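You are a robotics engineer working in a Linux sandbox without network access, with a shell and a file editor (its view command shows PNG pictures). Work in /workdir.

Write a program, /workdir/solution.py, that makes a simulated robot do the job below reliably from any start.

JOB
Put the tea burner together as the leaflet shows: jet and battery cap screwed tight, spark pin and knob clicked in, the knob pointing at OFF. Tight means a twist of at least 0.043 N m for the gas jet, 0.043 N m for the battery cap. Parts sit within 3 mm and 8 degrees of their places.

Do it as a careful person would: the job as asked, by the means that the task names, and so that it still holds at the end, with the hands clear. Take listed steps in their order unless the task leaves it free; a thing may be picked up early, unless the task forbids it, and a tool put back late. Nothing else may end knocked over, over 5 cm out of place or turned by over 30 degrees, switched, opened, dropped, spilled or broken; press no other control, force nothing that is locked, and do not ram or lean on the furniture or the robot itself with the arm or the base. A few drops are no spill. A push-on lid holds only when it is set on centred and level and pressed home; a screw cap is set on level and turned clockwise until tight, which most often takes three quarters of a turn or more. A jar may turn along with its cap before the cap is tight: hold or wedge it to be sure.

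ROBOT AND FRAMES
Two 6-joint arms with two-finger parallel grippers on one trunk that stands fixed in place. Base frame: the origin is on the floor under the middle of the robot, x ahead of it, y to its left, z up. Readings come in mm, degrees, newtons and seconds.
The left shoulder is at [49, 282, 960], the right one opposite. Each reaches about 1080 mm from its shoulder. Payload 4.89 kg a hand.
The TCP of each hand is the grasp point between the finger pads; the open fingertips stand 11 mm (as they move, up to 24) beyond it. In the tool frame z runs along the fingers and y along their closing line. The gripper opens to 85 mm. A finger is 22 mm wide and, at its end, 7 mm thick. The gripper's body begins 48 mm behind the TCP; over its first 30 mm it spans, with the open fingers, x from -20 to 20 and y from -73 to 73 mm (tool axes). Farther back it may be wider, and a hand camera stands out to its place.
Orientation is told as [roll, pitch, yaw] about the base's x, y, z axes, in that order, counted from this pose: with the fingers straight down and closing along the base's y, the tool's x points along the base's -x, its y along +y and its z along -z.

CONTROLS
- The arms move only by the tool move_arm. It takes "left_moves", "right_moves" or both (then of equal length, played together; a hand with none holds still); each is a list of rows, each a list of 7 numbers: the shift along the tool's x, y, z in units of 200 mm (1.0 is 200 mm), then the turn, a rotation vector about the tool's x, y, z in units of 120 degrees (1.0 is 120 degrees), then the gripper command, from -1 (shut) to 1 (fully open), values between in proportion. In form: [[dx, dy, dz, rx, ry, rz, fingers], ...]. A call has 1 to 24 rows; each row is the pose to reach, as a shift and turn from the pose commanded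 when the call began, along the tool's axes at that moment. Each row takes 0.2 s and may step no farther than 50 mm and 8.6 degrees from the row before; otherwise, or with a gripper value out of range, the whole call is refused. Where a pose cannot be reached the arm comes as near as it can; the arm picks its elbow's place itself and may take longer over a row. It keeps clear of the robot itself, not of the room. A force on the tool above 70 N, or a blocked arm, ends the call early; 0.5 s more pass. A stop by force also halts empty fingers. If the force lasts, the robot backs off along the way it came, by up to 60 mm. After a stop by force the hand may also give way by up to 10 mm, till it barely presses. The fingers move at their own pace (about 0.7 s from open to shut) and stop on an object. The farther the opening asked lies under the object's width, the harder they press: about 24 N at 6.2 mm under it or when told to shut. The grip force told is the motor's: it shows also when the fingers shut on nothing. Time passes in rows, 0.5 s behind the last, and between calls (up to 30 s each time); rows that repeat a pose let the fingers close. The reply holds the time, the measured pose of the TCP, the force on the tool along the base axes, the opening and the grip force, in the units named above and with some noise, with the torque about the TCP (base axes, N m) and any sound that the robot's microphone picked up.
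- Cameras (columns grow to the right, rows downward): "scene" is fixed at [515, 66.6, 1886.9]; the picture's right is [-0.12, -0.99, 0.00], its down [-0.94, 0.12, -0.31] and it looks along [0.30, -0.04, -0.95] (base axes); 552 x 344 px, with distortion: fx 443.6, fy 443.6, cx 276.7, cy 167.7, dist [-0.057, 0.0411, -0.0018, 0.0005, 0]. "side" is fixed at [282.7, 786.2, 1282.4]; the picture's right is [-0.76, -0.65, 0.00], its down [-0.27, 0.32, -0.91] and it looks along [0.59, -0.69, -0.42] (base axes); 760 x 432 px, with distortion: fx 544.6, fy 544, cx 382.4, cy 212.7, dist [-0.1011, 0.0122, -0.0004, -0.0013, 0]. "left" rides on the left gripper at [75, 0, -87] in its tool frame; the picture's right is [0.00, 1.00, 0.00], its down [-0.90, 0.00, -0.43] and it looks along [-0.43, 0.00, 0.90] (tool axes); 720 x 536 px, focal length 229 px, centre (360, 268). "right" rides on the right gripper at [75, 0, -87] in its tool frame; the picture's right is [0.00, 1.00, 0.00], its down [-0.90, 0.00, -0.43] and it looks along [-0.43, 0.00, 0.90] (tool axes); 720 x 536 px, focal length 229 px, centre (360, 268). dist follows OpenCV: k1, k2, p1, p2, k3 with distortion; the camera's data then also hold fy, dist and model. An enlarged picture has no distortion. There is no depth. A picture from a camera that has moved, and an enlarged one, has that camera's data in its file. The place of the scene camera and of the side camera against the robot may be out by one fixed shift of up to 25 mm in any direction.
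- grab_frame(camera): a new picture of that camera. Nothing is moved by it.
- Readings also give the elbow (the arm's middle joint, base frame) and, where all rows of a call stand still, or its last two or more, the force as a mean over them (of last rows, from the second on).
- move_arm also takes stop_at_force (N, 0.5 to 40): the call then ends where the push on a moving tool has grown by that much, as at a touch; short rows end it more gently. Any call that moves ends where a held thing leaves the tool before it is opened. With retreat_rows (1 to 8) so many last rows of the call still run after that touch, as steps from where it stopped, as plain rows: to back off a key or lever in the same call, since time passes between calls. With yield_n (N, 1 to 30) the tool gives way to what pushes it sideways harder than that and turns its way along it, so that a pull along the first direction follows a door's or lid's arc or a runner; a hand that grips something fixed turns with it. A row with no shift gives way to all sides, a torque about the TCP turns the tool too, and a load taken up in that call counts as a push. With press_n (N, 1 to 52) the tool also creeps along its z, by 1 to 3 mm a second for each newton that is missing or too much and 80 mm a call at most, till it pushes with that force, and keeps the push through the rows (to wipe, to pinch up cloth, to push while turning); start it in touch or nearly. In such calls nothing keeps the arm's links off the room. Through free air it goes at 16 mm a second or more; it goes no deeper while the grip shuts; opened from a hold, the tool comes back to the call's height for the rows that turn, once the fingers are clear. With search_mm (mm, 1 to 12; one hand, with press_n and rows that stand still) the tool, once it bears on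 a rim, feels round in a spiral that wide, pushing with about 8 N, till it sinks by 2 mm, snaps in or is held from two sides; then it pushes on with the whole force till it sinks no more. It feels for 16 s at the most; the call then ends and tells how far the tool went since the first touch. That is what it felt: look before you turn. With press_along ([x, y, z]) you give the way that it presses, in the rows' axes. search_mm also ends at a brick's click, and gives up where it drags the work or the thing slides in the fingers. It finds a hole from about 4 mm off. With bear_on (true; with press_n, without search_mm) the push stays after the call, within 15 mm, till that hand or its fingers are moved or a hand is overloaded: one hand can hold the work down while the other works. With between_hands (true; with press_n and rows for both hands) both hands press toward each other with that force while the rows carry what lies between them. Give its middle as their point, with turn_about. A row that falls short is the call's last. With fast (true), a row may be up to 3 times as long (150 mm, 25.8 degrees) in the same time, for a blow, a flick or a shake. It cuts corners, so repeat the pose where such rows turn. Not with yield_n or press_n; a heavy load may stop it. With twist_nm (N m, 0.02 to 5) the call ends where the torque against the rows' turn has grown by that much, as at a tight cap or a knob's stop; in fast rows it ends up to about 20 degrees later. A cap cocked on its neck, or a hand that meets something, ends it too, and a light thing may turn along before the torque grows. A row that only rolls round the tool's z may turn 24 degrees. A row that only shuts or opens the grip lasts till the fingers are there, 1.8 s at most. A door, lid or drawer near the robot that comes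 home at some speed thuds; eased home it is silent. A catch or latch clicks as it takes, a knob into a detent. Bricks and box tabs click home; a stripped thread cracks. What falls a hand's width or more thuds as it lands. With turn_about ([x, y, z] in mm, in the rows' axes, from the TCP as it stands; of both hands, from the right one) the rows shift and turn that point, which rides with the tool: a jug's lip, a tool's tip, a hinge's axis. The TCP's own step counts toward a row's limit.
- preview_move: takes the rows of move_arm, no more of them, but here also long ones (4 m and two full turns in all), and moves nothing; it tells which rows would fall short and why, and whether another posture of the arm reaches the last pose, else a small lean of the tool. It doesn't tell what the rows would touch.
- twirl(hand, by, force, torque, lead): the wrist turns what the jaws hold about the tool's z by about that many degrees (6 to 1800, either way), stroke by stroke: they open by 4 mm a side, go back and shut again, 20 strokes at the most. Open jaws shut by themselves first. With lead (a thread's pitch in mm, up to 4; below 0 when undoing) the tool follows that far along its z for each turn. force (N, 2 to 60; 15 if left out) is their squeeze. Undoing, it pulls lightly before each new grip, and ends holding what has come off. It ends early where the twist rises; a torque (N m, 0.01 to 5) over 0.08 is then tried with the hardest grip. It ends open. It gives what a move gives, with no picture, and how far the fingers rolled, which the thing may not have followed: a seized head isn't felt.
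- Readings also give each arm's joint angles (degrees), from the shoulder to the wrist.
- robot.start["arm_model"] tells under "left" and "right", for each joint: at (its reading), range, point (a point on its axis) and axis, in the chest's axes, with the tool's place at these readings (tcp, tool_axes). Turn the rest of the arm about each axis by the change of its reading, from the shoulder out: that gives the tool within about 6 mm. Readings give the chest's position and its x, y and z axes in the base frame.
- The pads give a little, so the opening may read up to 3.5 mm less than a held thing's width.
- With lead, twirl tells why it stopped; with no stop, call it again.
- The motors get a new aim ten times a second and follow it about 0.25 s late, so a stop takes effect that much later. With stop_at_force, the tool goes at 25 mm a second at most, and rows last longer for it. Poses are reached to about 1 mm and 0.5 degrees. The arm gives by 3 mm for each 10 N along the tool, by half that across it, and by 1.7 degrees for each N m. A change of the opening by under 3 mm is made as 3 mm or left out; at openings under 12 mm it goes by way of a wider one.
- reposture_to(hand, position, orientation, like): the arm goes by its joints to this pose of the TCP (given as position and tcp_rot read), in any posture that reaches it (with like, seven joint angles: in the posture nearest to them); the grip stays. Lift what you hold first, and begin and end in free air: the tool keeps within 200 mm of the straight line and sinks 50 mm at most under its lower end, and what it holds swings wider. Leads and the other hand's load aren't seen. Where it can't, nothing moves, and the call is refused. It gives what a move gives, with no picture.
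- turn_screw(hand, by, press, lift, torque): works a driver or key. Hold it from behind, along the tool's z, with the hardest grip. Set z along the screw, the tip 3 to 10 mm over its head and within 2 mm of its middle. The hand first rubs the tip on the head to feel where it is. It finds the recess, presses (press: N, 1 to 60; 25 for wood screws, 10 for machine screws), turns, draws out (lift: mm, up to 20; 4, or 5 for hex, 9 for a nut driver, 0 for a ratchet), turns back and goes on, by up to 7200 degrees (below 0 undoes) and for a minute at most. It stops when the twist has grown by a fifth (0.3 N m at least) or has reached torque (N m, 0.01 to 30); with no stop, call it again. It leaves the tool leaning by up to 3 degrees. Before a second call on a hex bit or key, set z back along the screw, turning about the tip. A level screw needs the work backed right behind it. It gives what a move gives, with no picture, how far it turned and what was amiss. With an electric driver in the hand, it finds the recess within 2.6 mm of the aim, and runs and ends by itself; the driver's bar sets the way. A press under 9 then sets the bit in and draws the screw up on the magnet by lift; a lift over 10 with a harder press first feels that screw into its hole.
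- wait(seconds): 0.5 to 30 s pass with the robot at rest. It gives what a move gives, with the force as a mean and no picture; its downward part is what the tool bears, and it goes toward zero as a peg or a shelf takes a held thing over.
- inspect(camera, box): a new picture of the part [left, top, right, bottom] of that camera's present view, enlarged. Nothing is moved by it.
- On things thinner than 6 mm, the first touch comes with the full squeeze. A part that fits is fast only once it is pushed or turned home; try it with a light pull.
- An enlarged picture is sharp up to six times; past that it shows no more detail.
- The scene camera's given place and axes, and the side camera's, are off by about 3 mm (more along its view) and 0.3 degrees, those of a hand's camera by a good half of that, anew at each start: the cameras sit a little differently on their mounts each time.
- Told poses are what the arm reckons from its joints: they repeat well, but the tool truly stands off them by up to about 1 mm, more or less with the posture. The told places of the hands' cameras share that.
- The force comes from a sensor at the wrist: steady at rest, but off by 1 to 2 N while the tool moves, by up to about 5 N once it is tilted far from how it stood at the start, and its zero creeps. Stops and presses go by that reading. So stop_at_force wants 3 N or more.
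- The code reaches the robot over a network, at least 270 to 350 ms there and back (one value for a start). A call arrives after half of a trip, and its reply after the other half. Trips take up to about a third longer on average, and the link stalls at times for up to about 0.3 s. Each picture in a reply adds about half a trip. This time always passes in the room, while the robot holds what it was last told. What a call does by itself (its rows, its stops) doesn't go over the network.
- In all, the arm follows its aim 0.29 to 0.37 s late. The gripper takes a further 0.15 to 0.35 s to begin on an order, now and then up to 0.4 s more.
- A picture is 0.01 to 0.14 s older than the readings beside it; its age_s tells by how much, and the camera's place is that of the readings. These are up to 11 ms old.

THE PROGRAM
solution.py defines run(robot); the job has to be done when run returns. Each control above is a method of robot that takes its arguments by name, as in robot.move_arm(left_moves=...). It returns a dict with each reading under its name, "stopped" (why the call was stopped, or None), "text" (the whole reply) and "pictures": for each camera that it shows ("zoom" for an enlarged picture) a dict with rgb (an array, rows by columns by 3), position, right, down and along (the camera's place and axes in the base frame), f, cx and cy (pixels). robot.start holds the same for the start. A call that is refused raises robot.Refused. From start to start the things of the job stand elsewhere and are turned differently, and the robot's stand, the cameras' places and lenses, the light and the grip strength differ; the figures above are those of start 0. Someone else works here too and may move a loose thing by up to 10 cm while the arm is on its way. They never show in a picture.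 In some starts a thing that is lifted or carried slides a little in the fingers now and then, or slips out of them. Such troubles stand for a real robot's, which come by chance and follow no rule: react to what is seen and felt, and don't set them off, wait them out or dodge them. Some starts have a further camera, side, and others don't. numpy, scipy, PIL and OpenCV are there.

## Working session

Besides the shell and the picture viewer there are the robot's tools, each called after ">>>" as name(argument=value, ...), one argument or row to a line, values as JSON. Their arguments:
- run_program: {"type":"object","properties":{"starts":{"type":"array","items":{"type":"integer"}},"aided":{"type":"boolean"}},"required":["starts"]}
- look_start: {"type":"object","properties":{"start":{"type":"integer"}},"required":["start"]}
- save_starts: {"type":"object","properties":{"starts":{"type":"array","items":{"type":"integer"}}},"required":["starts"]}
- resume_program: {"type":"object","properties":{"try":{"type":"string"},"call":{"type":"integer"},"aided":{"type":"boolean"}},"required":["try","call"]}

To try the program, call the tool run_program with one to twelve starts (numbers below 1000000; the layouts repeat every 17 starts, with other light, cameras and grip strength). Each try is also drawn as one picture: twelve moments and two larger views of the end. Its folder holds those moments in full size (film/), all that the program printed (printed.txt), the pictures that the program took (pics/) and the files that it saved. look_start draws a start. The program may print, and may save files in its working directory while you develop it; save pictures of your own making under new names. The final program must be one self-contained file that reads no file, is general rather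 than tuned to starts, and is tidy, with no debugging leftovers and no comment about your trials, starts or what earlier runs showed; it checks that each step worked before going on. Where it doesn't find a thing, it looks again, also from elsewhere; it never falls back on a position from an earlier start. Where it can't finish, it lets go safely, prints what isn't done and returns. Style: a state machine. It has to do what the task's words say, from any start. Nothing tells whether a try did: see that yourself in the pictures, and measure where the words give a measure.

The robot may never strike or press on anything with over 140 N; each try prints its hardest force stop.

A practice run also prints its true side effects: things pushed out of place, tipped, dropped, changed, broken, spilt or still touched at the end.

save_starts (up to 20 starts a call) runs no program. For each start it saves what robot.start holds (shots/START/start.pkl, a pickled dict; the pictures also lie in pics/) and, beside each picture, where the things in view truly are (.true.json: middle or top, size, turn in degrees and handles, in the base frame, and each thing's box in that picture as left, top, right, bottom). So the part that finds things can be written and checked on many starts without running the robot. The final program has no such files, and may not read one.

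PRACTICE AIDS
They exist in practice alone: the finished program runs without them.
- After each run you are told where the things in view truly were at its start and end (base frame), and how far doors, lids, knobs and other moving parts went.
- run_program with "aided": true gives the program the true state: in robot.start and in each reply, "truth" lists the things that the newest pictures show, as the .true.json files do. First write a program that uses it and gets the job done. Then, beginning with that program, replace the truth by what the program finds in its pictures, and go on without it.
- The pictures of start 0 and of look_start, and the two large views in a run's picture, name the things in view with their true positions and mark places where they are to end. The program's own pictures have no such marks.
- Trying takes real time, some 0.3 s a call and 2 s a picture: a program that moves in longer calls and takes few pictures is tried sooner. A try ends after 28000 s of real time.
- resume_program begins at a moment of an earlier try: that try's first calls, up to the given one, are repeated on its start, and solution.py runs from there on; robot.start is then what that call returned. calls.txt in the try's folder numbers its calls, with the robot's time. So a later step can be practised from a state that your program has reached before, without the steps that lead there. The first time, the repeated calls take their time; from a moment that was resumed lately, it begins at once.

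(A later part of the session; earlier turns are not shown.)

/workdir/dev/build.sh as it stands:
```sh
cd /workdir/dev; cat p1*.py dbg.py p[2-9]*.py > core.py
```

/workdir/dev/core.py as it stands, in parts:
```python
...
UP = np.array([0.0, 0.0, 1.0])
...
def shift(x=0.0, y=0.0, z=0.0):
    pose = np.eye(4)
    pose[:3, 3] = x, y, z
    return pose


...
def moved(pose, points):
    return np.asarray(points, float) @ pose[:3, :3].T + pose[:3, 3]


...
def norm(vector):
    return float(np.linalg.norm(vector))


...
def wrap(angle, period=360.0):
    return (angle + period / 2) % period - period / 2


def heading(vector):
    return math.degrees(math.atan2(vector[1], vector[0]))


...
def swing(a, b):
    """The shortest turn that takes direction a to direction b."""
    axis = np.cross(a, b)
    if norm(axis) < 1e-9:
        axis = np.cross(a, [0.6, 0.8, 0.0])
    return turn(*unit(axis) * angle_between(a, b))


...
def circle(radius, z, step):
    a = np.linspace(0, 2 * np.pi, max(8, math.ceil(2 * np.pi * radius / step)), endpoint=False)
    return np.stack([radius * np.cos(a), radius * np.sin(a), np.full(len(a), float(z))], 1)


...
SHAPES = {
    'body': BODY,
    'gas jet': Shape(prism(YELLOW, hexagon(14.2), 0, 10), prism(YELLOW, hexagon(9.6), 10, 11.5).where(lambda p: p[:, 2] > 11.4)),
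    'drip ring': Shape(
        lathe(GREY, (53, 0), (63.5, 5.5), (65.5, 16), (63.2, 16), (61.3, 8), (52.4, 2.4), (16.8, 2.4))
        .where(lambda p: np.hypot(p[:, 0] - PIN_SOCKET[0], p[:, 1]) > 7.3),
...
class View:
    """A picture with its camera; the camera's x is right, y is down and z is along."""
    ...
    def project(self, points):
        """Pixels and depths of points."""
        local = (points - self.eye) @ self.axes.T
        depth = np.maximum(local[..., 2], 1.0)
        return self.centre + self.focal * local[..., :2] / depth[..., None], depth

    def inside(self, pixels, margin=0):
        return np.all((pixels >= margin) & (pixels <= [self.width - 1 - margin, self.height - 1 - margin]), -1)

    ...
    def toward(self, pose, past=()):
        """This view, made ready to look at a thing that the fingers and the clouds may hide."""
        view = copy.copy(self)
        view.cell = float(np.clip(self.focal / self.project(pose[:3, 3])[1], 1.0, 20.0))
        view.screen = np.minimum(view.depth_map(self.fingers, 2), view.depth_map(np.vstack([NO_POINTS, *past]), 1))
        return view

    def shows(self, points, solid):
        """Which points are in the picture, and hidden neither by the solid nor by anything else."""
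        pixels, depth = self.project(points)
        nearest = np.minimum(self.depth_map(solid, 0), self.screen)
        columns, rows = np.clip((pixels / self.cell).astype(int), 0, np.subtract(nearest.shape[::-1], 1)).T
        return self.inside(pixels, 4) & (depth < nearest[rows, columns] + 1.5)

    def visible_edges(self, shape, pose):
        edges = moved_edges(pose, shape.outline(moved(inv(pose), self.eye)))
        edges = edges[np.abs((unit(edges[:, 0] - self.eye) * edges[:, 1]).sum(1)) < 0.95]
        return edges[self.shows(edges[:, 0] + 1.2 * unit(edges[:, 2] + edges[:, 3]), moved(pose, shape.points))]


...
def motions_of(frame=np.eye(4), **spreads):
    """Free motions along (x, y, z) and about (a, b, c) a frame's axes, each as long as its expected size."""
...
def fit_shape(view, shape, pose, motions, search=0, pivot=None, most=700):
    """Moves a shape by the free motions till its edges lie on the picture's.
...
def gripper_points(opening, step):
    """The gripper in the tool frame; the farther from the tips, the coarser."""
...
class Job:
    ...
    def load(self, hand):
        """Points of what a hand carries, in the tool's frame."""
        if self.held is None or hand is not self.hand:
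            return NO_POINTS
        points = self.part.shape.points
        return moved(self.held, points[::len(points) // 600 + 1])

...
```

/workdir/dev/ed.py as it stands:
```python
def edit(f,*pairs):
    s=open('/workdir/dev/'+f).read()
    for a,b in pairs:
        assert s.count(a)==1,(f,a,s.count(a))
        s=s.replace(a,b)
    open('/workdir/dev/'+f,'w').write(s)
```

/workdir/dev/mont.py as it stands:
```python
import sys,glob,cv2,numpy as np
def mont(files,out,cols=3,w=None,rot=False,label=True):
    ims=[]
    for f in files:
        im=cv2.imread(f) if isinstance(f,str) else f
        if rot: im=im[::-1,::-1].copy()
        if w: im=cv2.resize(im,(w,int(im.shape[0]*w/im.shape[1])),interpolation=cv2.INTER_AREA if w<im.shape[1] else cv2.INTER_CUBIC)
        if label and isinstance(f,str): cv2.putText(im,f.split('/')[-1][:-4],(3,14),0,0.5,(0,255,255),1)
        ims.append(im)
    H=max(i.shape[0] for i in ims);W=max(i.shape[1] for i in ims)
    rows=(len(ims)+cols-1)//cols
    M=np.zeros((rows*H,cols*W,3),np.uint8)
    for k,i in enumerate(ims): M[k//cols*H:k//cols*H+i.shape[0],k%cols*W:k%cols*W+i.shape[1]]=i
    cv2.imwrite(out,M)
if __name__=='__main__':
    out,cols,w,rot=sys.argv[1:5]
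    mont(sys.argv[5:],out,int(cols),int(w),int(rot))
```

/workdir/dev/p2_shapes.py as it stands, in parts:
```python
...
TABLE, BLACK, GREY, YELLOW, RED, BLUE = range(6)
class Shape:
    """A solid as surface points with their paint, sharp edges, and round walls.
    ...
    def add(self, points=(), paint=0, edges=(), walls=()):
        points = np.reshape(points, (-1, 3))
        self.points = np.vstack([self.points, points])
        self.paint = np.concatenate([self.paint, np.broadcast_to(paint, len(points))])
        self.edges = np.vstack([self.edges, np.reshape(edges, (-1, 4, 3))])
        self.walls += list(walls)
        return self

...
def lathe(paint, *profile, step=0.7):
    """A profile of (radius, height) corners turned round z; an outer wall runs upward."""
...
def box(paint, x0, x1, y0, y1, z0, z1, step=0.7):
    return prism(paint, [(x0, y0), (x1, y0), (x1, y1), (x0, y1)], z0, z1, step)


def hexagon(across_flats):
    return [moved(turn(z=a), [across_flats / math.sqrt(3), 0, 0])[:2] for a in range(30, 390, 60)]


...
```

View /tmp/m.jpg

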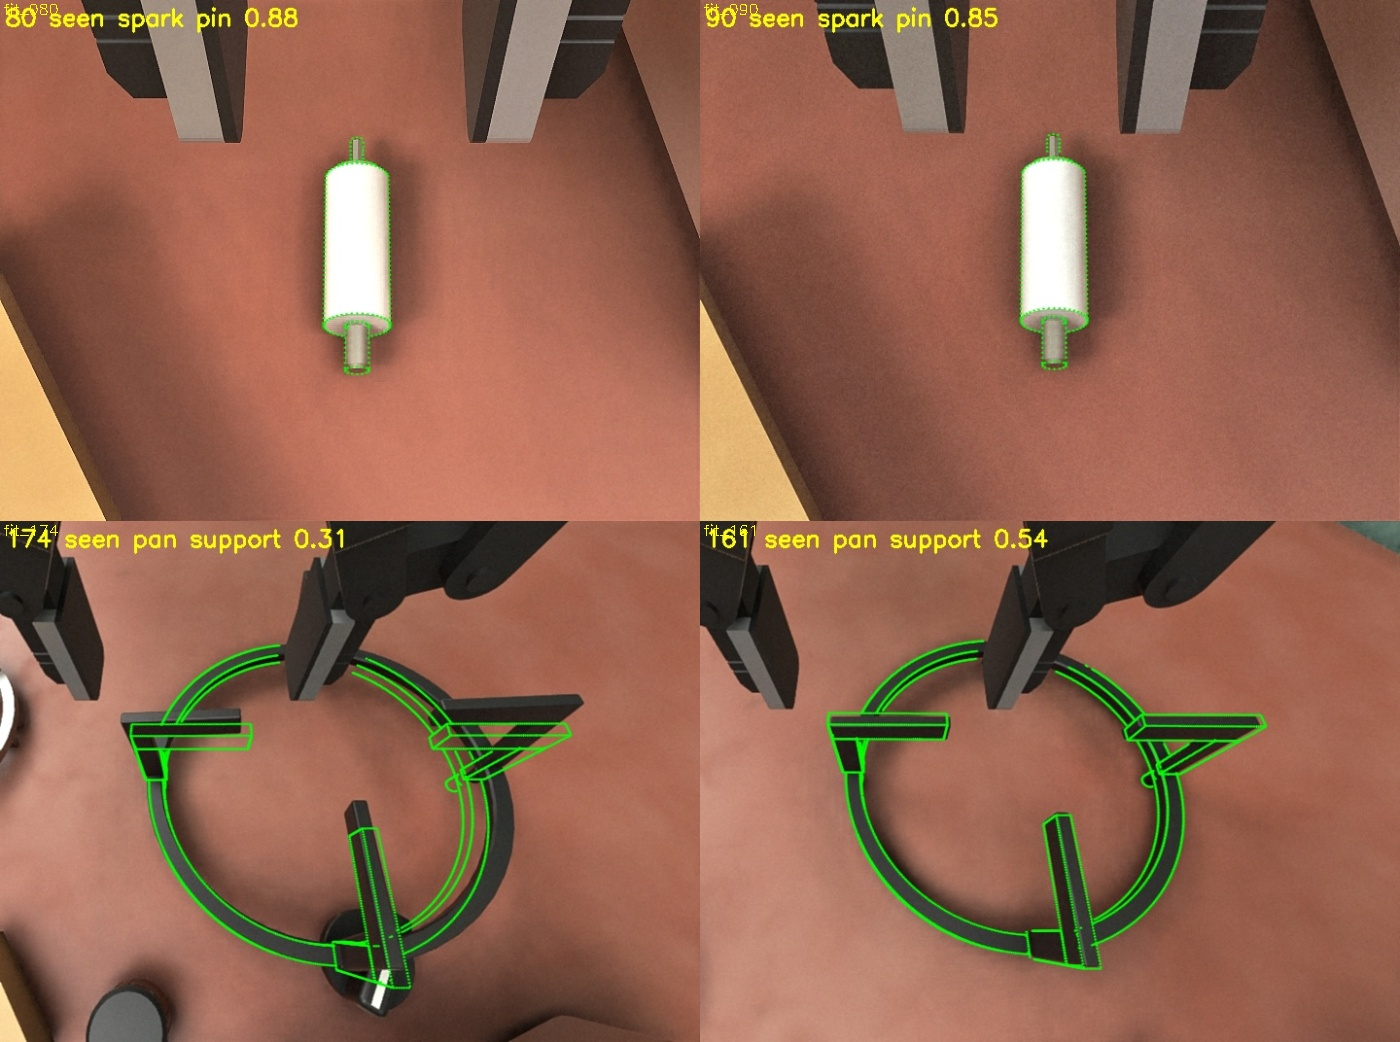

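```bash
cd /workdir/runs && grep -l "left the tool" */log.txt; grep -B4 "left the tool" */log.txt | cut -c1-260 | grep -v "==" | head -40; echo; grep -h "SLID" */log.txt | cut -c1-200; echo; grep "not where it had been" 017*/log.txt | cut -c1-150 | grep -v start20
```

```text
013_start12/log.txt
017_start18/log.txt
017_start20/log.txt
017_start24/log.txt
013_start12/log.txt-137 337.4     > r 1 {'stop_at_force': 8} [697.9, -430.2, 763.4] [0.0, 0.0, -14.7] F [0.3, -0.3, 0.0] T [0.03, 0.05, 0.01] w 64.00 0.10 
013_start12/log.txt-138 339.4     > r 1  [697.9, -430.1, 763.5] [0.0, 0.0, -14.7] F [0.3, -0.1, -0.2] T [0.0, 0.04, 0.01] w 48.10 33.30 
013_start12/log.txt:139 341.4     > r 13  [712.7, -324.0, 850.2] [-0.4, 0.1, -6.3] F [0.4, 0.5, -0.1] T [-0.06, 0.05, 0.0] w 9.10 2.10 stopped in row 6 (right hand): the held thing left the tool; the commanded pose is now the measured one
--
017_start18/log.txt-150 353.8     > l 1 {'stop_at_force': 8} [661.6, 390.8, 777.0] [-0.1, -25.1, -3.0] F [-1.1, 0.6, 0.2] T [-0.1, -0.08, -0.04] w 20.40 0.00 
017_start18/log.txt-151 355.4     > l 1  [661.6, 390.8, 776.9] [-0.1, -25.1, -2.6] F [-1.6, 0.6, -0.1] T [-0.07, -0.21, -0.03] w 4.80 30.40 
017_start18/log.txt:152 357.5     > l 19  [702.6, 254.0, 873.4] [0.2, -24.8, -2.9] F [-1.1, 0.7, 0.3] T [-0.11, -0.09, -0.06] w 0.00 24.10 stopped in row 7 (left hand): the held thing left the tool; the commanded pose is now the measured one
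--
017_start20/log.txt-162 362.1     > l 1 {'stop_at_force': 8} [950.1, 396.9, 816.3] [0.0, -0.4, 53.0] F [-0.4, -0.1, 1.6] T [0.02, -0.05, 0.01] w 62.00 0.10 
017_start20/log.txt-163 364.3     > l 1  [950.1, 396.8, 816.5] [0.0, -0.4, 53.0] F [0.0, -0.1, 1.3] T [0.11, -0.03, -0.02] w 46.80 29.60 
017_start20/log.txt:164 366.8     > l 14  [909.0, 240.9, 939.0] [-0.3, -0.3, 48.7] F [-0.3, -0.4, 0.8] T [0.05, -0.03, -0.01] w 0.00 21.90 stopped in row 8 (left hand): the held thing left the tool; the commanded pose is now the measured one
--
017_start24/log.txt-107 238.5     > l 1 {'stop_at_force': 8} [789.4, 198.9, 774.7] [0.0, -0.1, 3.8] F [-0.1, 0.5, 0.4] T [-0.06, -0.03, 0.03] w 66.30 0.00 
017_start24/log.txt-108 241.0     > l 1  [789.4, 198.8, 774.7] [0.0, -0.1, 3.8] F [-0.4, 0.5, 0.8] T [-0.08, -0.04, 0.03] w 50.00 27.80 
017_start24/log.txt:109 242.7     > l 5  [754.0, 197.1, 790.5] [-0.1, 0.0, 4.6] F [0.4, -0.2, 0.7] T [0.05, 0.06, 0.02] w 23.90 2.00 stopped in row 5 (left hand): the held thing left the tool; the commanded pose is now the measured one

 59 149.4 SLID drip ring [896.4 -44.7 825.4 | yaw 3.8 tilt 2.2] 0.65 moved [-1.2, -0.5, -3.0] turn [-1.6, 0.7, 0.6]
 47 131.2 SLID drip ring [858.6 49.8 825.1 | yaw 1.1 tilt 3.4] 0.67 moved [-0.5, -1.7, -4.1] turn [-2.9, -1.2, 1.0]
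 59 156.2 SLID spark pin [885.4 50.0 833.4 | yaw -0.1 tilt 28.0] 0.85 moved [-10.8, 0.6, 2.6] turn [1.7, 28.2, -0.4]
 51 149.4 SLID drip ring [861.1 49.4 827.4 | yaw -0.1 tilt 3.0] 0.68 moved [0.3, -1.5, -3.8] turn [-2.9, -1.3, 0.5]
 66 165.0 SLID drip ring [901.1 -71.3 826.9 | yaw -3.1 tilt 2.7] 0.67 moved [2.9, 3.9, -4.2] turn [-1.1, -3.0, -0.6]
 49 136.1 SLID drip ring [873.3 -107.8 826.3 | yaw -2.5 tilt 2.2] 0.70 moved [-1.2, -1.4, -2.8] turn [-1.9, -0.8, 1.7]

017_start17/log.txt:123 279.0 SETBACK burner cap it was not where it had been -> survey
017_start18/log.txt:141 324.8 SETBACK trivet it was not where it had been -> survey
017_start19/log.txt:114 283.4 SETBACK pan support it was not where it had been -> survey
```

```bash
cd /workdir/dev && python lg.py 017_start23 | grep -A8 "PLAN gas knob" | cut -c1-250 | head -30; python lg.py 017_start24 -q | cut -c1-220 | sed -n 3,32p; cat s4.py; cat ../summ.py; cat dv.py | head -30
```

```text
174 PLAN gas knob 3.60 left final w 38 54 pick [960.2 87.9 766.4 y 162.8 t 162.0] spare 37 roll 5 place [737.2 -153.6 844.9 y 130.5 t 162.0] spare 104 roll 18
176 SEEN gas knob [964.9 85.9 739.5 y 22.4 t 0.0] 0.71 moved [3.2 -1.5 0.0] turn [0.0 0.0 -5.3]
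180 HELD gas knob [736.7 -153.9 841.2 y -6.7 t 2.4] 0.72 moved [-0.3 0.5 0.1] turn [1.4 2.1 -2.1]
180 MATE body [876.2 -108.3 739.6 y -4.9 t 0.0] 0.62 moved [0.7 -3.1 0.1] turn [0.0 0.0 -0.5]
182 LOWERED True height 1.52 off [0.7 0.3]
183 > l 15 {stop_at_force: 20} [738.4 -154.8 844.6] [0.8 -20.7 -47.9] F [0.8 1.3 1.4] T [-0.13 0.02 0.02] w 36.80 25.60 heard: snap | stopped in row 12 : touchs line as far along as the tool got
183 PRESSED height -0.66 snap
186 CHECK gas knob [739.9 -156.4 817.7 y -4.7 t 1.2] 0.75 moved [1.3 0.3 -0.3] turn [-0.6 1.1 0.2]
188 PLAN battery 0.00 right final w 14.20 30.20 pick [663.2 37.6 805.9 y -150.0 t 180.0] spare 165 roll -3 place [749.2 -32.2 847.9 y -154.9 t 180.0] spare 125 roll -5
90 CHECK gas jet [903.3 -8.1 823.4 y -75.8 t 1.6] 0.80 moved [-1.4 -0.0 0.7] turn [-0.4 1.5 1.5]
91 PLAN drip ring 1.00 right final w 4.80 20.80 pick [957.6 -367.1 772.5 y 92.6 t 169.2] spare 63 roll 82 place [901.7 -75.0 842.5 y 178.4 t 169.2] spare 46 roll 13
102 CHECK drip ring [904.4 -7.1 810.7 y -0.2 t 2.2] 0.31 moved [0.4 0.8 1.0] turn [-0.8 2.0 0.1]
104 PLAN block -13.40 left VIA w 50 66 pick [789.0 197.5 773.5 y -175.7 t 180.0] spare 164 roll -11 place [753.0 197.5 773.5 y -175.7 t 180.0] spare 199 roll -11
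104 SETBACK spark pin no grip on it is free -> approach
109 SETBACK spark pin it slipped out of the fingers -> let_go
117 PLAN block -13.70 left VIA w 50 66 pick [788.2 191.1 773.5 y -176.0 t 180.0] spare 163 roll -11 place [752.2 191.1 773.5 y -176.0 t 180.0] spare 197 roll -11
117 SETBACK spark pin no grip on it is free -> approach
126 SETBACK spark pin it had to be gripped anew -> choose
127 PLAN spark pin 22.40 left VIA w 10 26 pick [849.3 205.1 765.4 y -104.3 t 180.0] spare 108 roll -81 place [919.2 502.9 765.4 y 105.0 t 180.0] spare 62 roll 89
136 SETBACK spark pin it had to be gripped anew -> choose
142 PLAN spark pin 16.80 left final w 10 18 pick [917.4 509.6 767.1 y 105.0 t 144.0] spare 75 roll 101 place [931.7 12.8 840.4 y -75.3 t 126.0] spare 67 roll -122
152 PRESSED height 1.24
153 PRESSED height 1.18
154 SETBACK spark pin it did not click in -> carry
159 PRESSED height 1.30
160 PRESSED height -5.14 snap
163 CHECK spark pin [939.8 -8.6 810.7 y -75.7 t 0.3] 0.53 moved [-0.3 -0.3 -0.3] turn [-0.3 0.1 -0.0]
165 PLAN burner cup 0.80 right final w 58 74 pick [817.9 -380.8 781.3 y -180.0 t 168.0] spare 217 roll -7 place [901.4 -9.4 854.3 y -150.7 t 168.0] spare 31 roll -11
176 CHECK burner cup [904.2 -8.1 812.0 y 29.9 t 0.3] 0.67 moved [0.1 -0.4 -0.7] turn [-0.2 0.1 0.0]
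177 PLAN flame ring 1.10 right final w 58 74 pick [870.6 -216.4 768.5 y -180.0 t 168.0] spare 138 roll 5 place [901.5 -9.3 868.5 y -150.1 t 168.0] spare 28 roll -12
188 CHECK flame ring [904.0 -8.1 839.6 y 29.9 t 0.5] 0.82 moved [-0.3 -0.0 -0.1] turn [-0.3 0.4 0.0]
189 PLAN burner cap 1.60 right final w 54 70 pick [764.8 -281.7 769.7 y -180.0 t 162.0] spare 281 roll 0 place [905.6 -7.8 879.7 y -165.1 t 162.0] spare 45 roll 3
200 CHECK burner cap [904.3 -8.4 849.0 y 14.9 t 0.1] 0.83 moved [-0.3 -0.6 -0.7] turn [-0.1 0.0 -0.0]
202 PLAN pan support 0.90 left final w 45.50 61.50 pick [965.9 306.5 817.6 y 136.8 t 168.0] spare 49 roll 46 place [858.6 -47.4 888.1 y 134.9 t 168.0] spare 34 roll 23
213 CHECK pan support [902.4 -7.6 809.9 y 89.8 t 0.8] 0.56 moved [-0.5 0.1 -0.2] turn [-0.4 0.7 0.1]
214 PLAN trivet 0.80 left final w 4.60 20.60 pick [801.4 365.9 776.0 y -149.3 t 168.0] spare 224 roll -25 place [869.6 -7.6 903.5 y 179.8 t 168.0] spare 37 roll -19
225 CHECK trivet [904.4 -8.3 867.3 y 179.9 t 1.1] 0.60 moved [0.7 0.1 0.1] turn [-0.1 -1.1 0.1]
227 PLAN knob collar 0.00 right final w 48 64 pick [792.4 -527.5 762.9 y 165.0 t 180.0] spare 187 roll -3 place [769.7 -67.2 832.9 y -165.2 t 180.0] spare 126 roll 1
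238 CHECK knob collar [770.5 -66.5 808.8 y 14.8 t 0.1] 0.87 moved [0.8 0.3 -0.8] turn [-0.1 0.0 0.0]
from dv import *
import pickle,sys,glob
exec(open("/workdir/dev/aid.py").read())
def load_survey(d):
    S=pickle.load(open(d+'/survey.pkl','rb'))
    return [View(r['picture'],r['camera'],moved(r['tool'],gripper_points(round(r['opening']),1.2))) for r in S['views']],poses_of(S['truth'])
def plan_view(S,spots,cl):
    rel=Relief(740,S.clouds+[cl]); h=np.clip((rel.heights-740)*3+40*(rel.heights>741),0,255).astype(np.uint8); im=cv2.cvtColor(h,cv2.COLOR_GRAY2BGR)
    for i,j in zip(*rel.cells(spots)): cv2.circle(im,(int(j),int(i)),2,(0,255,0),-1)
    return cv2.resize(im[100:,100:1100][::-1,::-1],None,fx=0.52,fy=0.52,interpolation=cv2.INTER_AREA)
if __name__=='__main__':
  ims=[]
  for d in sys.argv[1:]:
    V,P=load_survey(d); t=time.time(); S=Survey(V[::2],740); S.find(SHAPES); print(d,'%.1fs'%(time.time()-t))
    mid=lambda n,p:moved(p,SHAPES[n].points.mean(0))[:2]
    print({n:round(norm(mid(n,S.poses[n])-mid(n,P[n]))) if n in S.poses else None for n in P})
    ims.append(plan_view(S,*S.ground()))
  while len(ims)%3: ims.append(ims[0]*0)
  cv2.imwrite('/tmp/m.png',np.vstack([np.hstack(ims[k:k+3]) for k in range(0,len(ims),3)]))
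import json,pickle,numpy as np,os
def truth(s):
    T={}
    for c in ['scene','side','left','right']:
        try:
            for t in json.load(open(f'/workdir/shots/{s}/pics/000_{c}.true.json'))['things']: T[t['name']]=t
        except Exception as e: pass
    return T
if __name__=='__main__':
  for s in sorted(map(int,os.listdir('shots')),key=lambda s:(s%17,s)):
    st=pickle.load(open(f'shots/{s}/start.pkl','rb'))
    T=truth(s)
    f=lambda n:(T[n]['centre'],T[n]['yaw'],T[n]['tilt']) if n in T else None
    print(s%17,s,len(st['pictures']),st['pictures']['scene']['rgb'].shape[:2],st['pictures']['left']['rgb'].shape[:2],st['pictures']['left']['f'],f('tea burner body'),f('spark pin'),f('parts block'),f('battery')[0])
import os,time,sys
os.system('sh /workdir/dev/build.sh')

from mont import mont
from core import *
def overlay(view,items,crop=None,out=640,gain=1.3):
    P=np.vstack([moved(p,s.edges[:,0]) for s,p in items]); uv=view.project(P)[0]; uv=uv[view.inside(uv)]
    if crop is None:
        lo,hi=uv.min(0),uv.max(0); c=(lo+hi)/2; r=(hi-lo).max()/2*1.15+4
    else: c,r=np.array(crop[:2]),crop[2]
    k=out/2/r
    M=np.array([[-k,0,out/2+k*c[0]],[0,-k,out/2+k*c[1]]])
    im=cv2.warpAffine(np.clip(view.rgb[...,::-1]*gain,0,255).astype(np.uint8),M,(out,out),flags=cv2.INTER_CUBIC)
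    for s,p in items:
        e=view.visible_edges(s,p,[moved(q,x.points) for x,q in items if x is not s])[:,0]
        for u in view.project(e)[0]@M[:,:2].T+M[:,2]:
            cv2.circle(im,(int(u[0]*16),int(u[1]*16)),12,(0,255,0),-1,cv2.LINE_AA,4)
    return im
def pstr(p): return '[%.1f %.1f %.1f] yaw %.1f tilt %.1f'%(*p[:3,3],heading(p[:3,0]),tilt_of(p))

def bundle(views,make,x0,pose_of=None,sig=None,iters=(0.8,0.6,0.4,0.3,0.25,0.2,0.2),hidden=()):
    """fit the parameters of make(x)->Shape in world to several views"""
    from scipy.spatial import cKDTree
    x=np.array(x0,float); I=np.eye(4); sig=np.ones(len(x))*1.5 if sig is None else np.array(sig,float)
    for soft in iters:
        S=make(x); Sd=[make(x+0.05*np.eye(len(x))[k]) for k in range(len(x))]
        A=np.diag(1/sig**2); b=(np.array(x0)-x)/sig**2; sc=[]
        for v in views:
            E=v.visible_edges(S,I,hidden)
            if len(E)<8: continue
```

```bash
cd /workdir/dev && cat ../runs/017_start23/printed.txt | head; ls ../runs/017_start23 | grep -v "^ck_\|^fit_\|^view_"; python - <<'E'
import pickle
for n in (176,180,186):
    v=pickle.load(open('/workdir/runs/017_start23/view_%d.pkl'%n,'rb'))
    for k in ('gas knob','tea burner body'): print(n,{a:b for a,b in v['truth'][k].items() if a!='box'})
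E
python mont.py /tmp/m.jpg 3 600 0 ../runs/017_start23/fit_176.jpg ../runs/017_start23/fit_180.jpg ../runs/017_start23/fit_186.jpg; cat aid.py
```

```text
VERDICT ['gas knob [ 1.2 -0.8  0.5] yaw 4 tilt 0'] setbacks ['59 spark pin: no grip on it is free']
The tea burner is put together.
calls.txt
film
film.png
log.txt
pics
printed.txt
solution.py
survey_004.jpg
176 {'name': 'gas knob', 'centre': [964.0, 87.0, 753.0], 'size': [38.0, 38.0, 26.0], 'yaw': -65.0, 'tilt': 0, 'foot_top_z': [740.0, 766.0]}
176 {'name': 'tea burner body', 'centre': [854.0, -104.0, 785.0], 'size': [230.0, 295.0, 90.0], 'yaw': -95.0, 'tilt': 0, 'foot_top_z': [740.0, 830.0]}
180 {'name': 'gas knob', 'centre': [736.0, -153.0, 855.0], 'size': [38.0, 38.0, 26.0], 'yaw': -92.0, 'tilt': 1, 'foot_top_z': [842.0, 868.0]}
180 {'name': 'tea burner body', 'centre': [854.0, -104.0, 785.0], 'size': [230.0, 295.0, 90.0], 'yaw': -95.0, 'tilt': 0, 'foot_top_z': [740.0, 830.0]}
186 {'name': 'gas knob', 'centre': [739.0, -155.0, 832.0], 'size': [38.0, 38.0, 26.0], 'yaw': -91.0, 'tilt': 0, 'foot_top_z': [819.0, 845.0]}
186 {'name': 'tea burner body', 'centre': [854.0, -104.0, 785.0], 'size': [230.0, 295.0, 90.0], 'yaw': -95.0, 'tilt': 0, 'foot_top_z': [740.0, 830.0]}
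NAMES={'tea burner body':'body','tea pan trivet':'trivet','parts block':'block'}
def poses_of(T):
    P={}
    for n,t in T.items():
        n=NAMES.get(n,n); c=t['centre']
        if n not in SHAPES: continue
        p=shift(c[0],c[1],t['foot_top_z'][0])@turn(z=t['yaw']+(90 if n in('body','drip ring','gas knob','block') else 0))
        if n=='body': p=p@shift(21.7)
        if n=='spark pin' and t['tilt']>45: p=shift(c[0],c[1],740)@turn(z=t['yaw'])@PIN_LYING
        P[n]=p
    return P
def steps(job,name,*which):
    job.part=BY_NAME[name]
    for w in which: getattr(job,w)()
```

View /tmp/m.jpg

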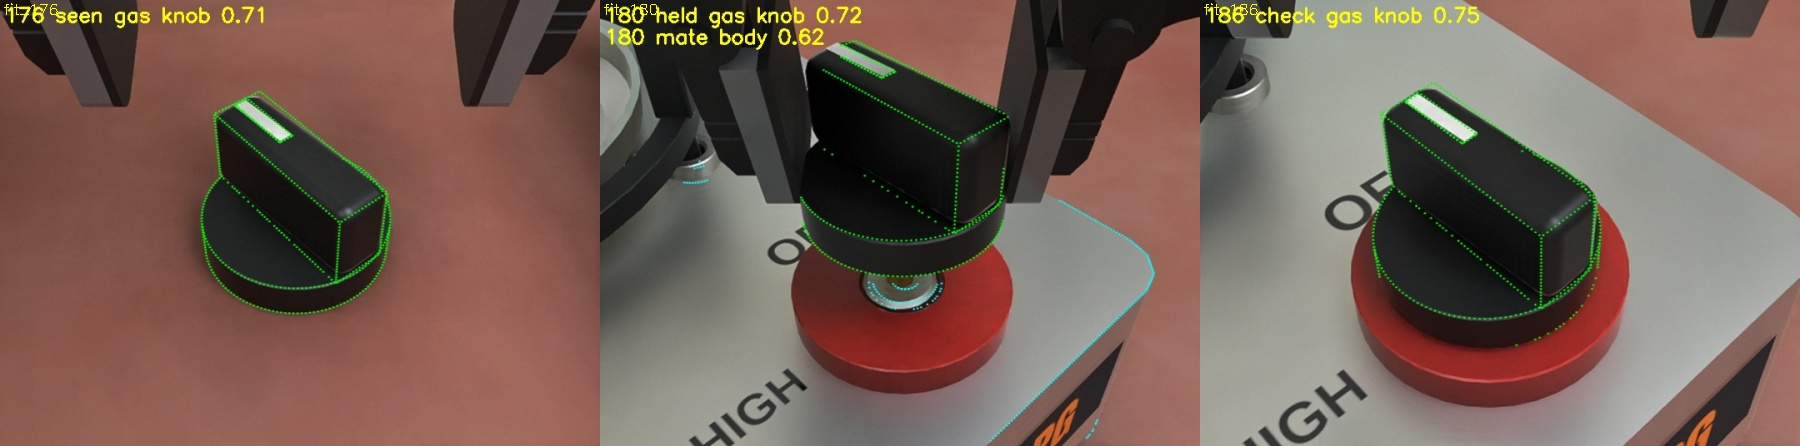

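```bash
cd /workdir/dev && cat > vw.py <<'E'
from s4 import *
def views(name,labels=('seen','held','check'),runs='0*'):
    for f in sorted(glob.glob('/workdir/runs/%s/view_*.pkl'%runs)):
        r=pickle.load(open(f,'rb'))
        for label,n,p,score,before in r['fits']:
            if n==name and label in labels:
                pic=dict(r['picture'],rgb=cv2.imdecode(r['picture']['rgb'],1))
                v=View(pic,r['camera'],moved(r['tool'],gripper_points(round(r['opening']),1.2)))
                yield f[14:],label,v,p,score,before,r
def over(view,items,out=600,gain=1.6,pad=1.15,past=()):
    P=np.vstack([moved(p,s.points[::9]) for s,p in items]); uv=view.project(P)[0]; uv=uv[view.inside(uv)]
    lo,hi=uv.min(0),uv.max(0); c=(lo+hi)/2; r=(hi-lo).max()/2*pad+4; k=out/2/r
    M=np.array([[-k,0,out/2+k*c[0]],[0,-k,out/2+k*c[1]]])
    im=cv2.warpAffine(np.clip(255*(view.rgb[...,::-1]/255)**(1/gain),0,255).astype(np.uint8),M,(out,out),flags=cv2.INTER_CUBIC)
    for (s,p),col in zip(items,[(0,255,0),(0,0,255),(255,255,0)]*9):
        e=view.toward(p,past).visible_edges(s,p)[:,0]
        for u in view.project(e)[0]@M[:,:2].T+M[:,2]:
            cv2.circle(im,(int(u[0]*16),int(u[1]*16)),14,col,-1,cv2.LINE_AA,4)
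    return im
E
cat > t16.py <<'E'
from vw import *
ims=[]
for f,l,v,p,s,b,r in views('gas knob'):
    t=r['truth'].get('gas knob'); print(f,l,'%.2f'%s,'yaw err %.1f'%wrap(heading(p[:3,0])-t['yaw']-90), 'w',r['opening'])
    if l=='seen' and len(ims)<6: ims.append(over(v,[(SHAPES['gas knob'],p)],gain=2.2))
mont(ims,'/tmp/m.jpg',3)
E
python t16.py
```

```text
013_start12/view_160.pkl seen 0.83 yaw err -0.3 w 54.3
013_start12/view_164.pkl held 0.83 yaw err -3.2 w 38.0
013_start12/view_174.pkl check 0.85 yaw err -0.3 w 54.0
013_start13/view_153.pkl seen 0.81 yaw err 0.5 w 28.0
013_start13/view_156.pkl seen 0.74 yaw err 0.1 w 28.0
013_start13/view_160.pkl held 0.88 yaw err 0.2 w 12.0
013_start13/view_170.pkl check 0.87 yaw err -0.6 w 27.5
013_start16/view_153.pkl seen 0.81 yaw err 0.1 w 27.9
013_start16/view_157.pkl held 0.91 yaw err -0.4 w 12.1
013_start16/view_166.pkl check 0.90 yaw err -0.3 w 27.9
017_start17/view_182.pkl seen 0.86 yaw err 0.3 w 27.2
017_start17/view_186.pkl held 0.91 yaw err 0.2 w 12.0
017_start17/view_193.pkl check 0.90 yaw err -0.2 w 28.0
017_start18/view_188.pkl seen 0.83 yaw err 0.2 w 28.1
017_start18/view_191.pkl seen 0.65 yaw err 2.0 w 54.0
017_start18/view_202.pkl seen 0.81 yaw err -0.4 w 27.1
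017_start18/view_206.pkl held 0.89 yaw err -0.6 w 12.0
017_start18/view_212.pkl check 0.88 yaw err -0.7 w 28.1
017_start19/view_160.pkl seen 0.74 yaw err -1.0 w 54.1
017_start19/view_164.pkl held 0.77 yaw err -2.0 w 39.6
017_start19/view_170.pkl check 0.82 yaw err 0.4 w 54.4
017_start21/view_185.pkl seen 0.71 yaw err -3.6 w 54.0
017_start21/view_189.pkl held 0.82 yaw err -1.2 w 39.2
017_start21/view_196.pkl check 0.74 yaw err -5.9 w 54.0
017_start23/view_176.pkl seen 0.71 yaw err -2.6 w 54.4
017_start23/view_180.pkl held 0.72 yaw err -4.7 w 37.1
017_start23/view_186.pkl check 0.75 yaw err -3.7 w 54.1
017_start24/view_242.pkl seen 0.60 yaw err 0.8 w 54.3
017_start24/view_246.pkl held 0.70 yaw err 2.0 w 38.0
017_start24/view_252.pkl check 0.73 yaw err 1.1 w 53.6
```

View /tmp/m.jpg

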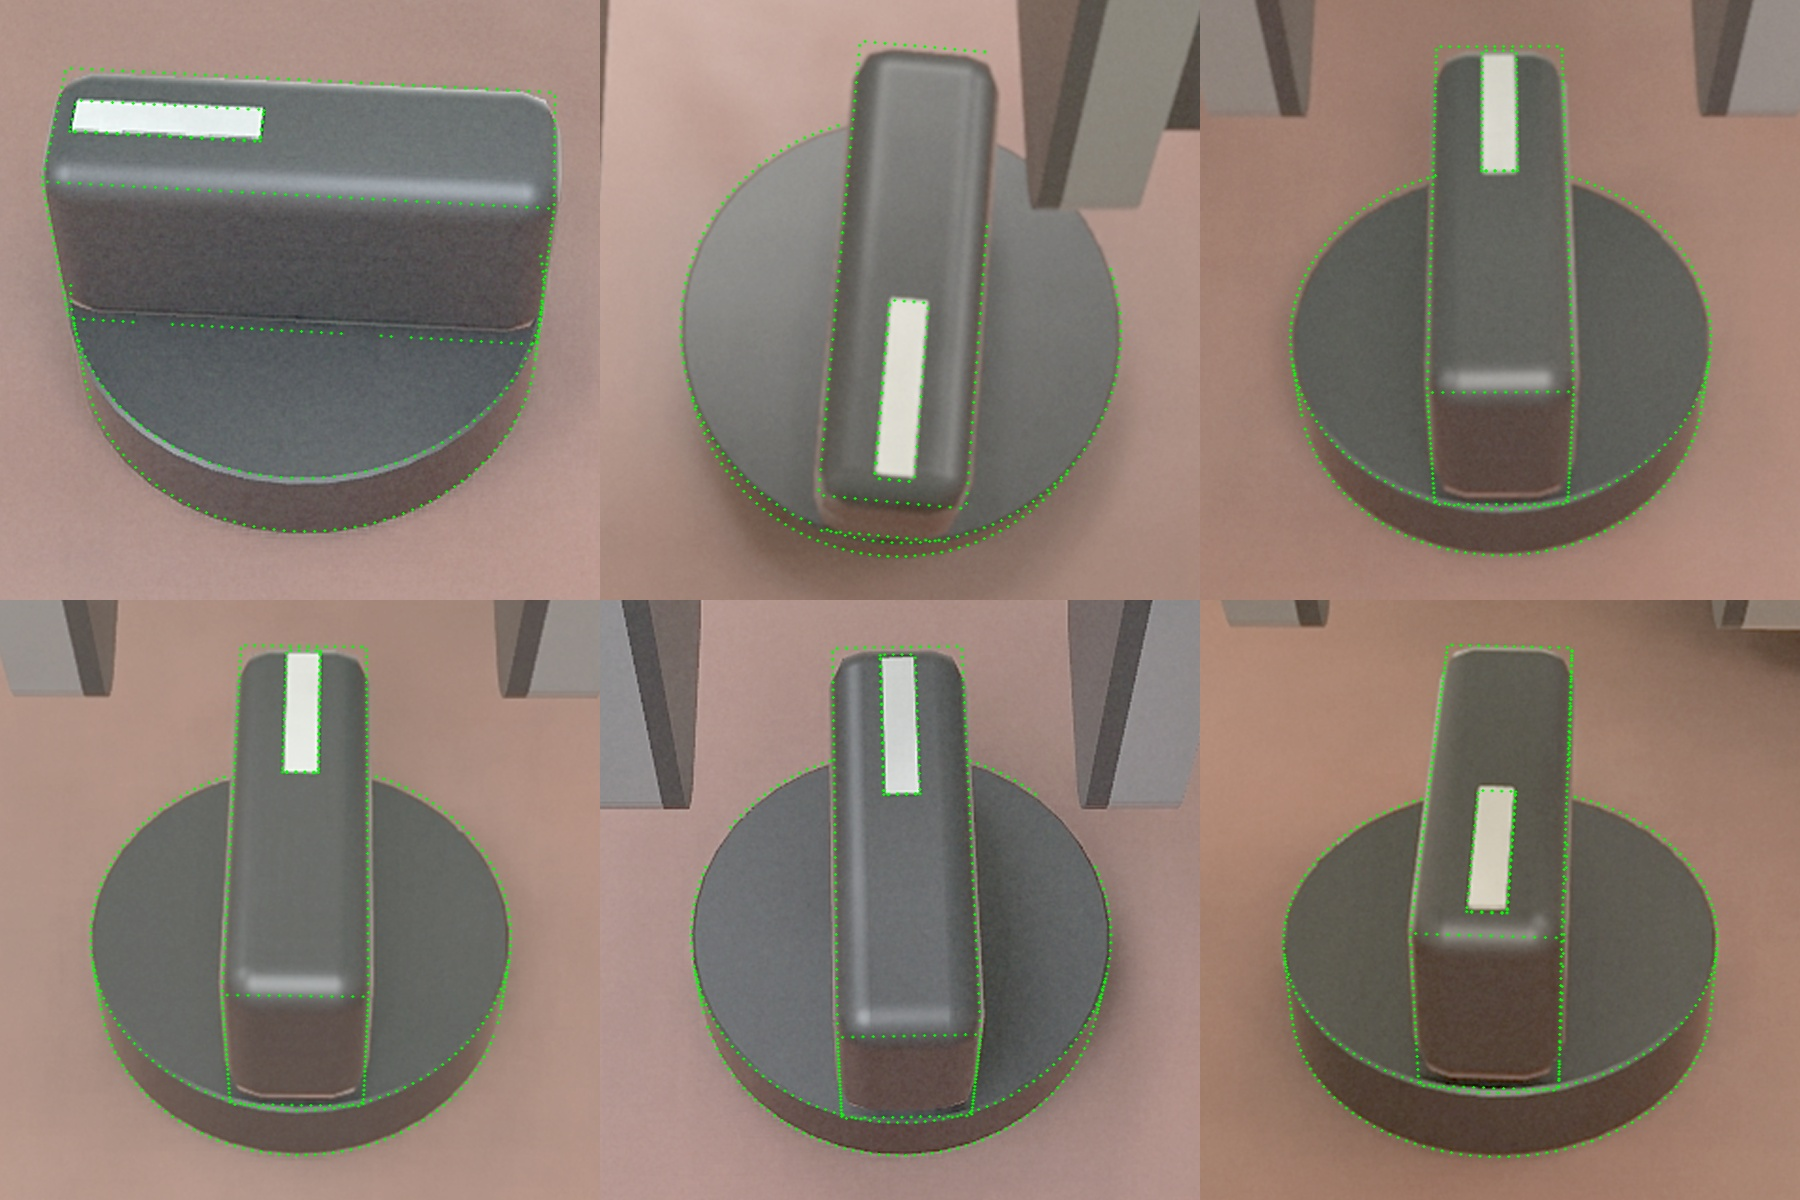

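```bash
cd /workdir/dev && python - <<'E'
from ed import edit
edit('p2_shapes.py',('''def hexagon(''','''def soft_box(paint, x, y, z0, z1, radius):
    """A box round the z axis whose edges are rounded, so that only its outline shows."""
    shape = Shape()
    x, y, z1 = x - radius, y - radius, z1 - radius
    for a, b, c in radius * np.vstack([np.eye(3), [0.55] * 3]):
        shape.add(box(paint, -x - a, x + a, -y - b, y + b, z0, z1 + c).points, paint)
    corners = np.array([(x, y, z1), (-x, y, z1), (-x, -y, z1), (x, -y, z1)])
    for corner, following in zip(corners, np.roll(corners, 1, 0)):
        for end in (following, [*corner[:2], z0 + radius]):
            shape.add(walls=[(shift(*corner) @ swing(UP, end - corner), (radius, 0), (radius, norm(end - corner)))])
    return shape


def hexagon('''))
E
cat > t17.py <<'E'
from vw import *
V=list(views('gas knob'))
def make(x=19,y=6,top=25.5,r=2.5,m0=3,m1=17,mz=26,mw=1.5):
    return Shape(lathe(BLACK, (0, 0), (19, 0), (19, 8), (0, 8)), soft_box(BLACK,x,y,8,top,r), box(GREY, m0, m1, -mw, mw, mz-.1, mz))
def test(**k):
    S=make(**k); E=[];sc=[]
    for f,l,v,p,s,b,r in V:
        t=r['truth']['gas knob']
        m=motions_of(x=3,y=3,c=8) if l=='seen' else motions_of(x=3,y=3,c=6,z=1,a=2,b=2)
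        q,s=fit_shape(v.toward(p),S,p,m,3); E.append(wrap(heading(q[:3,0])-t['yaw']-90)); sc.append(s)
    print(k,'score %.3f rms %.2f max %.1f'%(np.mean(sc),np.sqrt(np.mean(np.square(E))),np.abs(E).max())); return np.round(E,1)
print(test())
for k in (dict(x=18.5),dict(y=5.7),dict(top=25),dict(top=26),dict(r=2),dict(r=3),dict(m0=2.7,m1=16.7),dict(m0=3.3,m1=17.3),dict(mz=25.6),dict(mz=26.3),dict(mw=1.65)): test(**k)
E
python t17.py
```

```text
{} score 0.783 rms 0.93 max 2.3
[-1.1 -2.3  0.3  0.1  0.2  0.2 -0.9  0.2 -0.4 -0.3  0.2  0.1 -0.2  0.5  0.6 -0.3 -0.6 -0.6 -0.2 -0.5 -0.2 -1.1  1.5 -2.  -1.2 -1.6 -1.4  0.1  1.4  0.8]
{'x': 18.5} score 0.784 rms 0.70 max 2.0
{'y': 5.7} score 0.794 rms 0.84 max 2.3
{'top': 25} score 0.786 rms 0.82 max 1.9
{'top': 26} score 0.770 rms 1.33 max 3.8
{'r': 2} score 0.767 rms 1.01 max 2.6
{'r': 3} score 0.800 rms 0.80 max 2.4
{'m0': 2.7, 'm1': 16.7} score 0.781 rms 0.98 max 2.9
{'m0': 3.3, 'm1': 17.3} score 0.780 rms 0.87 max 2.0
{'mz': 25.6} score 0.768 rms 1.37 max 3.4
{'mz': 26.3} score 0.786 rms 0.78 max 1.9
{'mw': 1.65} score 0.778 rms 0.98 max 2.6
```

```bash
cd /workdir/dev && sed -i '/^print(test())/,$d' t17.py && cat >> t17.py <<'E'
for k in (dict(x=18.7,y=5.8,top=25.2,r=3,m0=3.1,m1=17.1,mz=26.2),dict(x=18.5,y=5.7,top=25,r=2.7,m0=3,m1=17,mz=26.2),dict(x=18.5,y=5.7,top=25,r=2.7,m0=3.2,m1=17,mz=26.2,mw=1.45),dict(x=18.5,y=5.5,top=25,r=2.5,mz=26.1),dict(x=18.3,y=5.7,top=25.2,r=2.7,mz=26.2)): print(test(**k))
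E
python t17.py
```

```text
{'x': 18.7, 'y': 5.8, 'top': 25.2, 'r': 3, 'm0': 3.1, 'm1': 17.1, 'mz': 26.2} score 0.792 rms 1.10 max 3.2
[ 0.1  1.3  2.2  0.5  0.1  0.5 -0.7  0.  -0.3 -0.2  0.3  0.2 -0.1  0.3  0.6 -0.5 -0.6 -0.8  0.8  2.2  2.2  2.1  3.2 -0.3  0.6  0.7  0.9  0.  -0.3  0.4]
{'x': 18.5, 'y': 5.7, 'top': 25, 'r': 2.7, 'm0': 3, 'm1': 17, 'mz': 26.2} score 0.779 rms 1.27 max 4.4
[ 0.3  0.5 -0.5  0.7  0.4  0.4 -0.6  0.  -0.4 -0.2  0.4  0.1 -0.1  0.2  0.5 -0.6 -0.6 -0.7  1.3  2.3  2.6  2.3  4.4  1.1  0.8  0.2  2.2 -0.1 -0.4  0.3]
{'x': 18.5, 'y': 5.7, 'top': 25, 'r': 2.7, 'm0': 3.2, 'm1': 17, 'mz': 26.2, 'mw': 1.45} score 0.777 rms 1.38 max 4.5
[ 0.2  1.6 -0.3  0.7  0.4  0.4 -0.6  0.  -0.4 -0.1  0.4  0.1 -0.1  0.2  0.5 -0.6 -0.6 -0.7  1.4  3.2  2.8  2.3  4.5  1.1  0.8  0.2  2.2 -0.1 -0.4  0.3]
{'x': 18.5, 'y': 5.5, 'top': 25, 'r': 2.5, 'mz': 26.1} score 0.770 rms 1.34 max 3.8
[-1.   1.   2.8  1.   0.5  0.3 -0.4 -0.  -0.4  0.   0.4  0.1 -0.1 -0.   0.  -0.6 -0.6 -0.7  1.5  2.6  2.5  2.   3.8  1.   1.2 -0.3  2.  -0.4 -0.8 -0.1]
{'x': 18.3, 'y': 5.7, 'top': 25.2, 'r': 2.7, 'mz': 26.2} score 0.778 rms 1.04 max 2.7
[ 0.3  0.5 -1.4  0.7  0.4  0.4 -0.6  0.  -0.4 -0.1  0.4  0.1 -0.1  0.1  0.2 -0.6 -0.6 -0.7  1.1  1.9  2.3  2.7  0.9  1.5  0.9 -0.   2.3 -0.3 -0.8 -0. ]
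```

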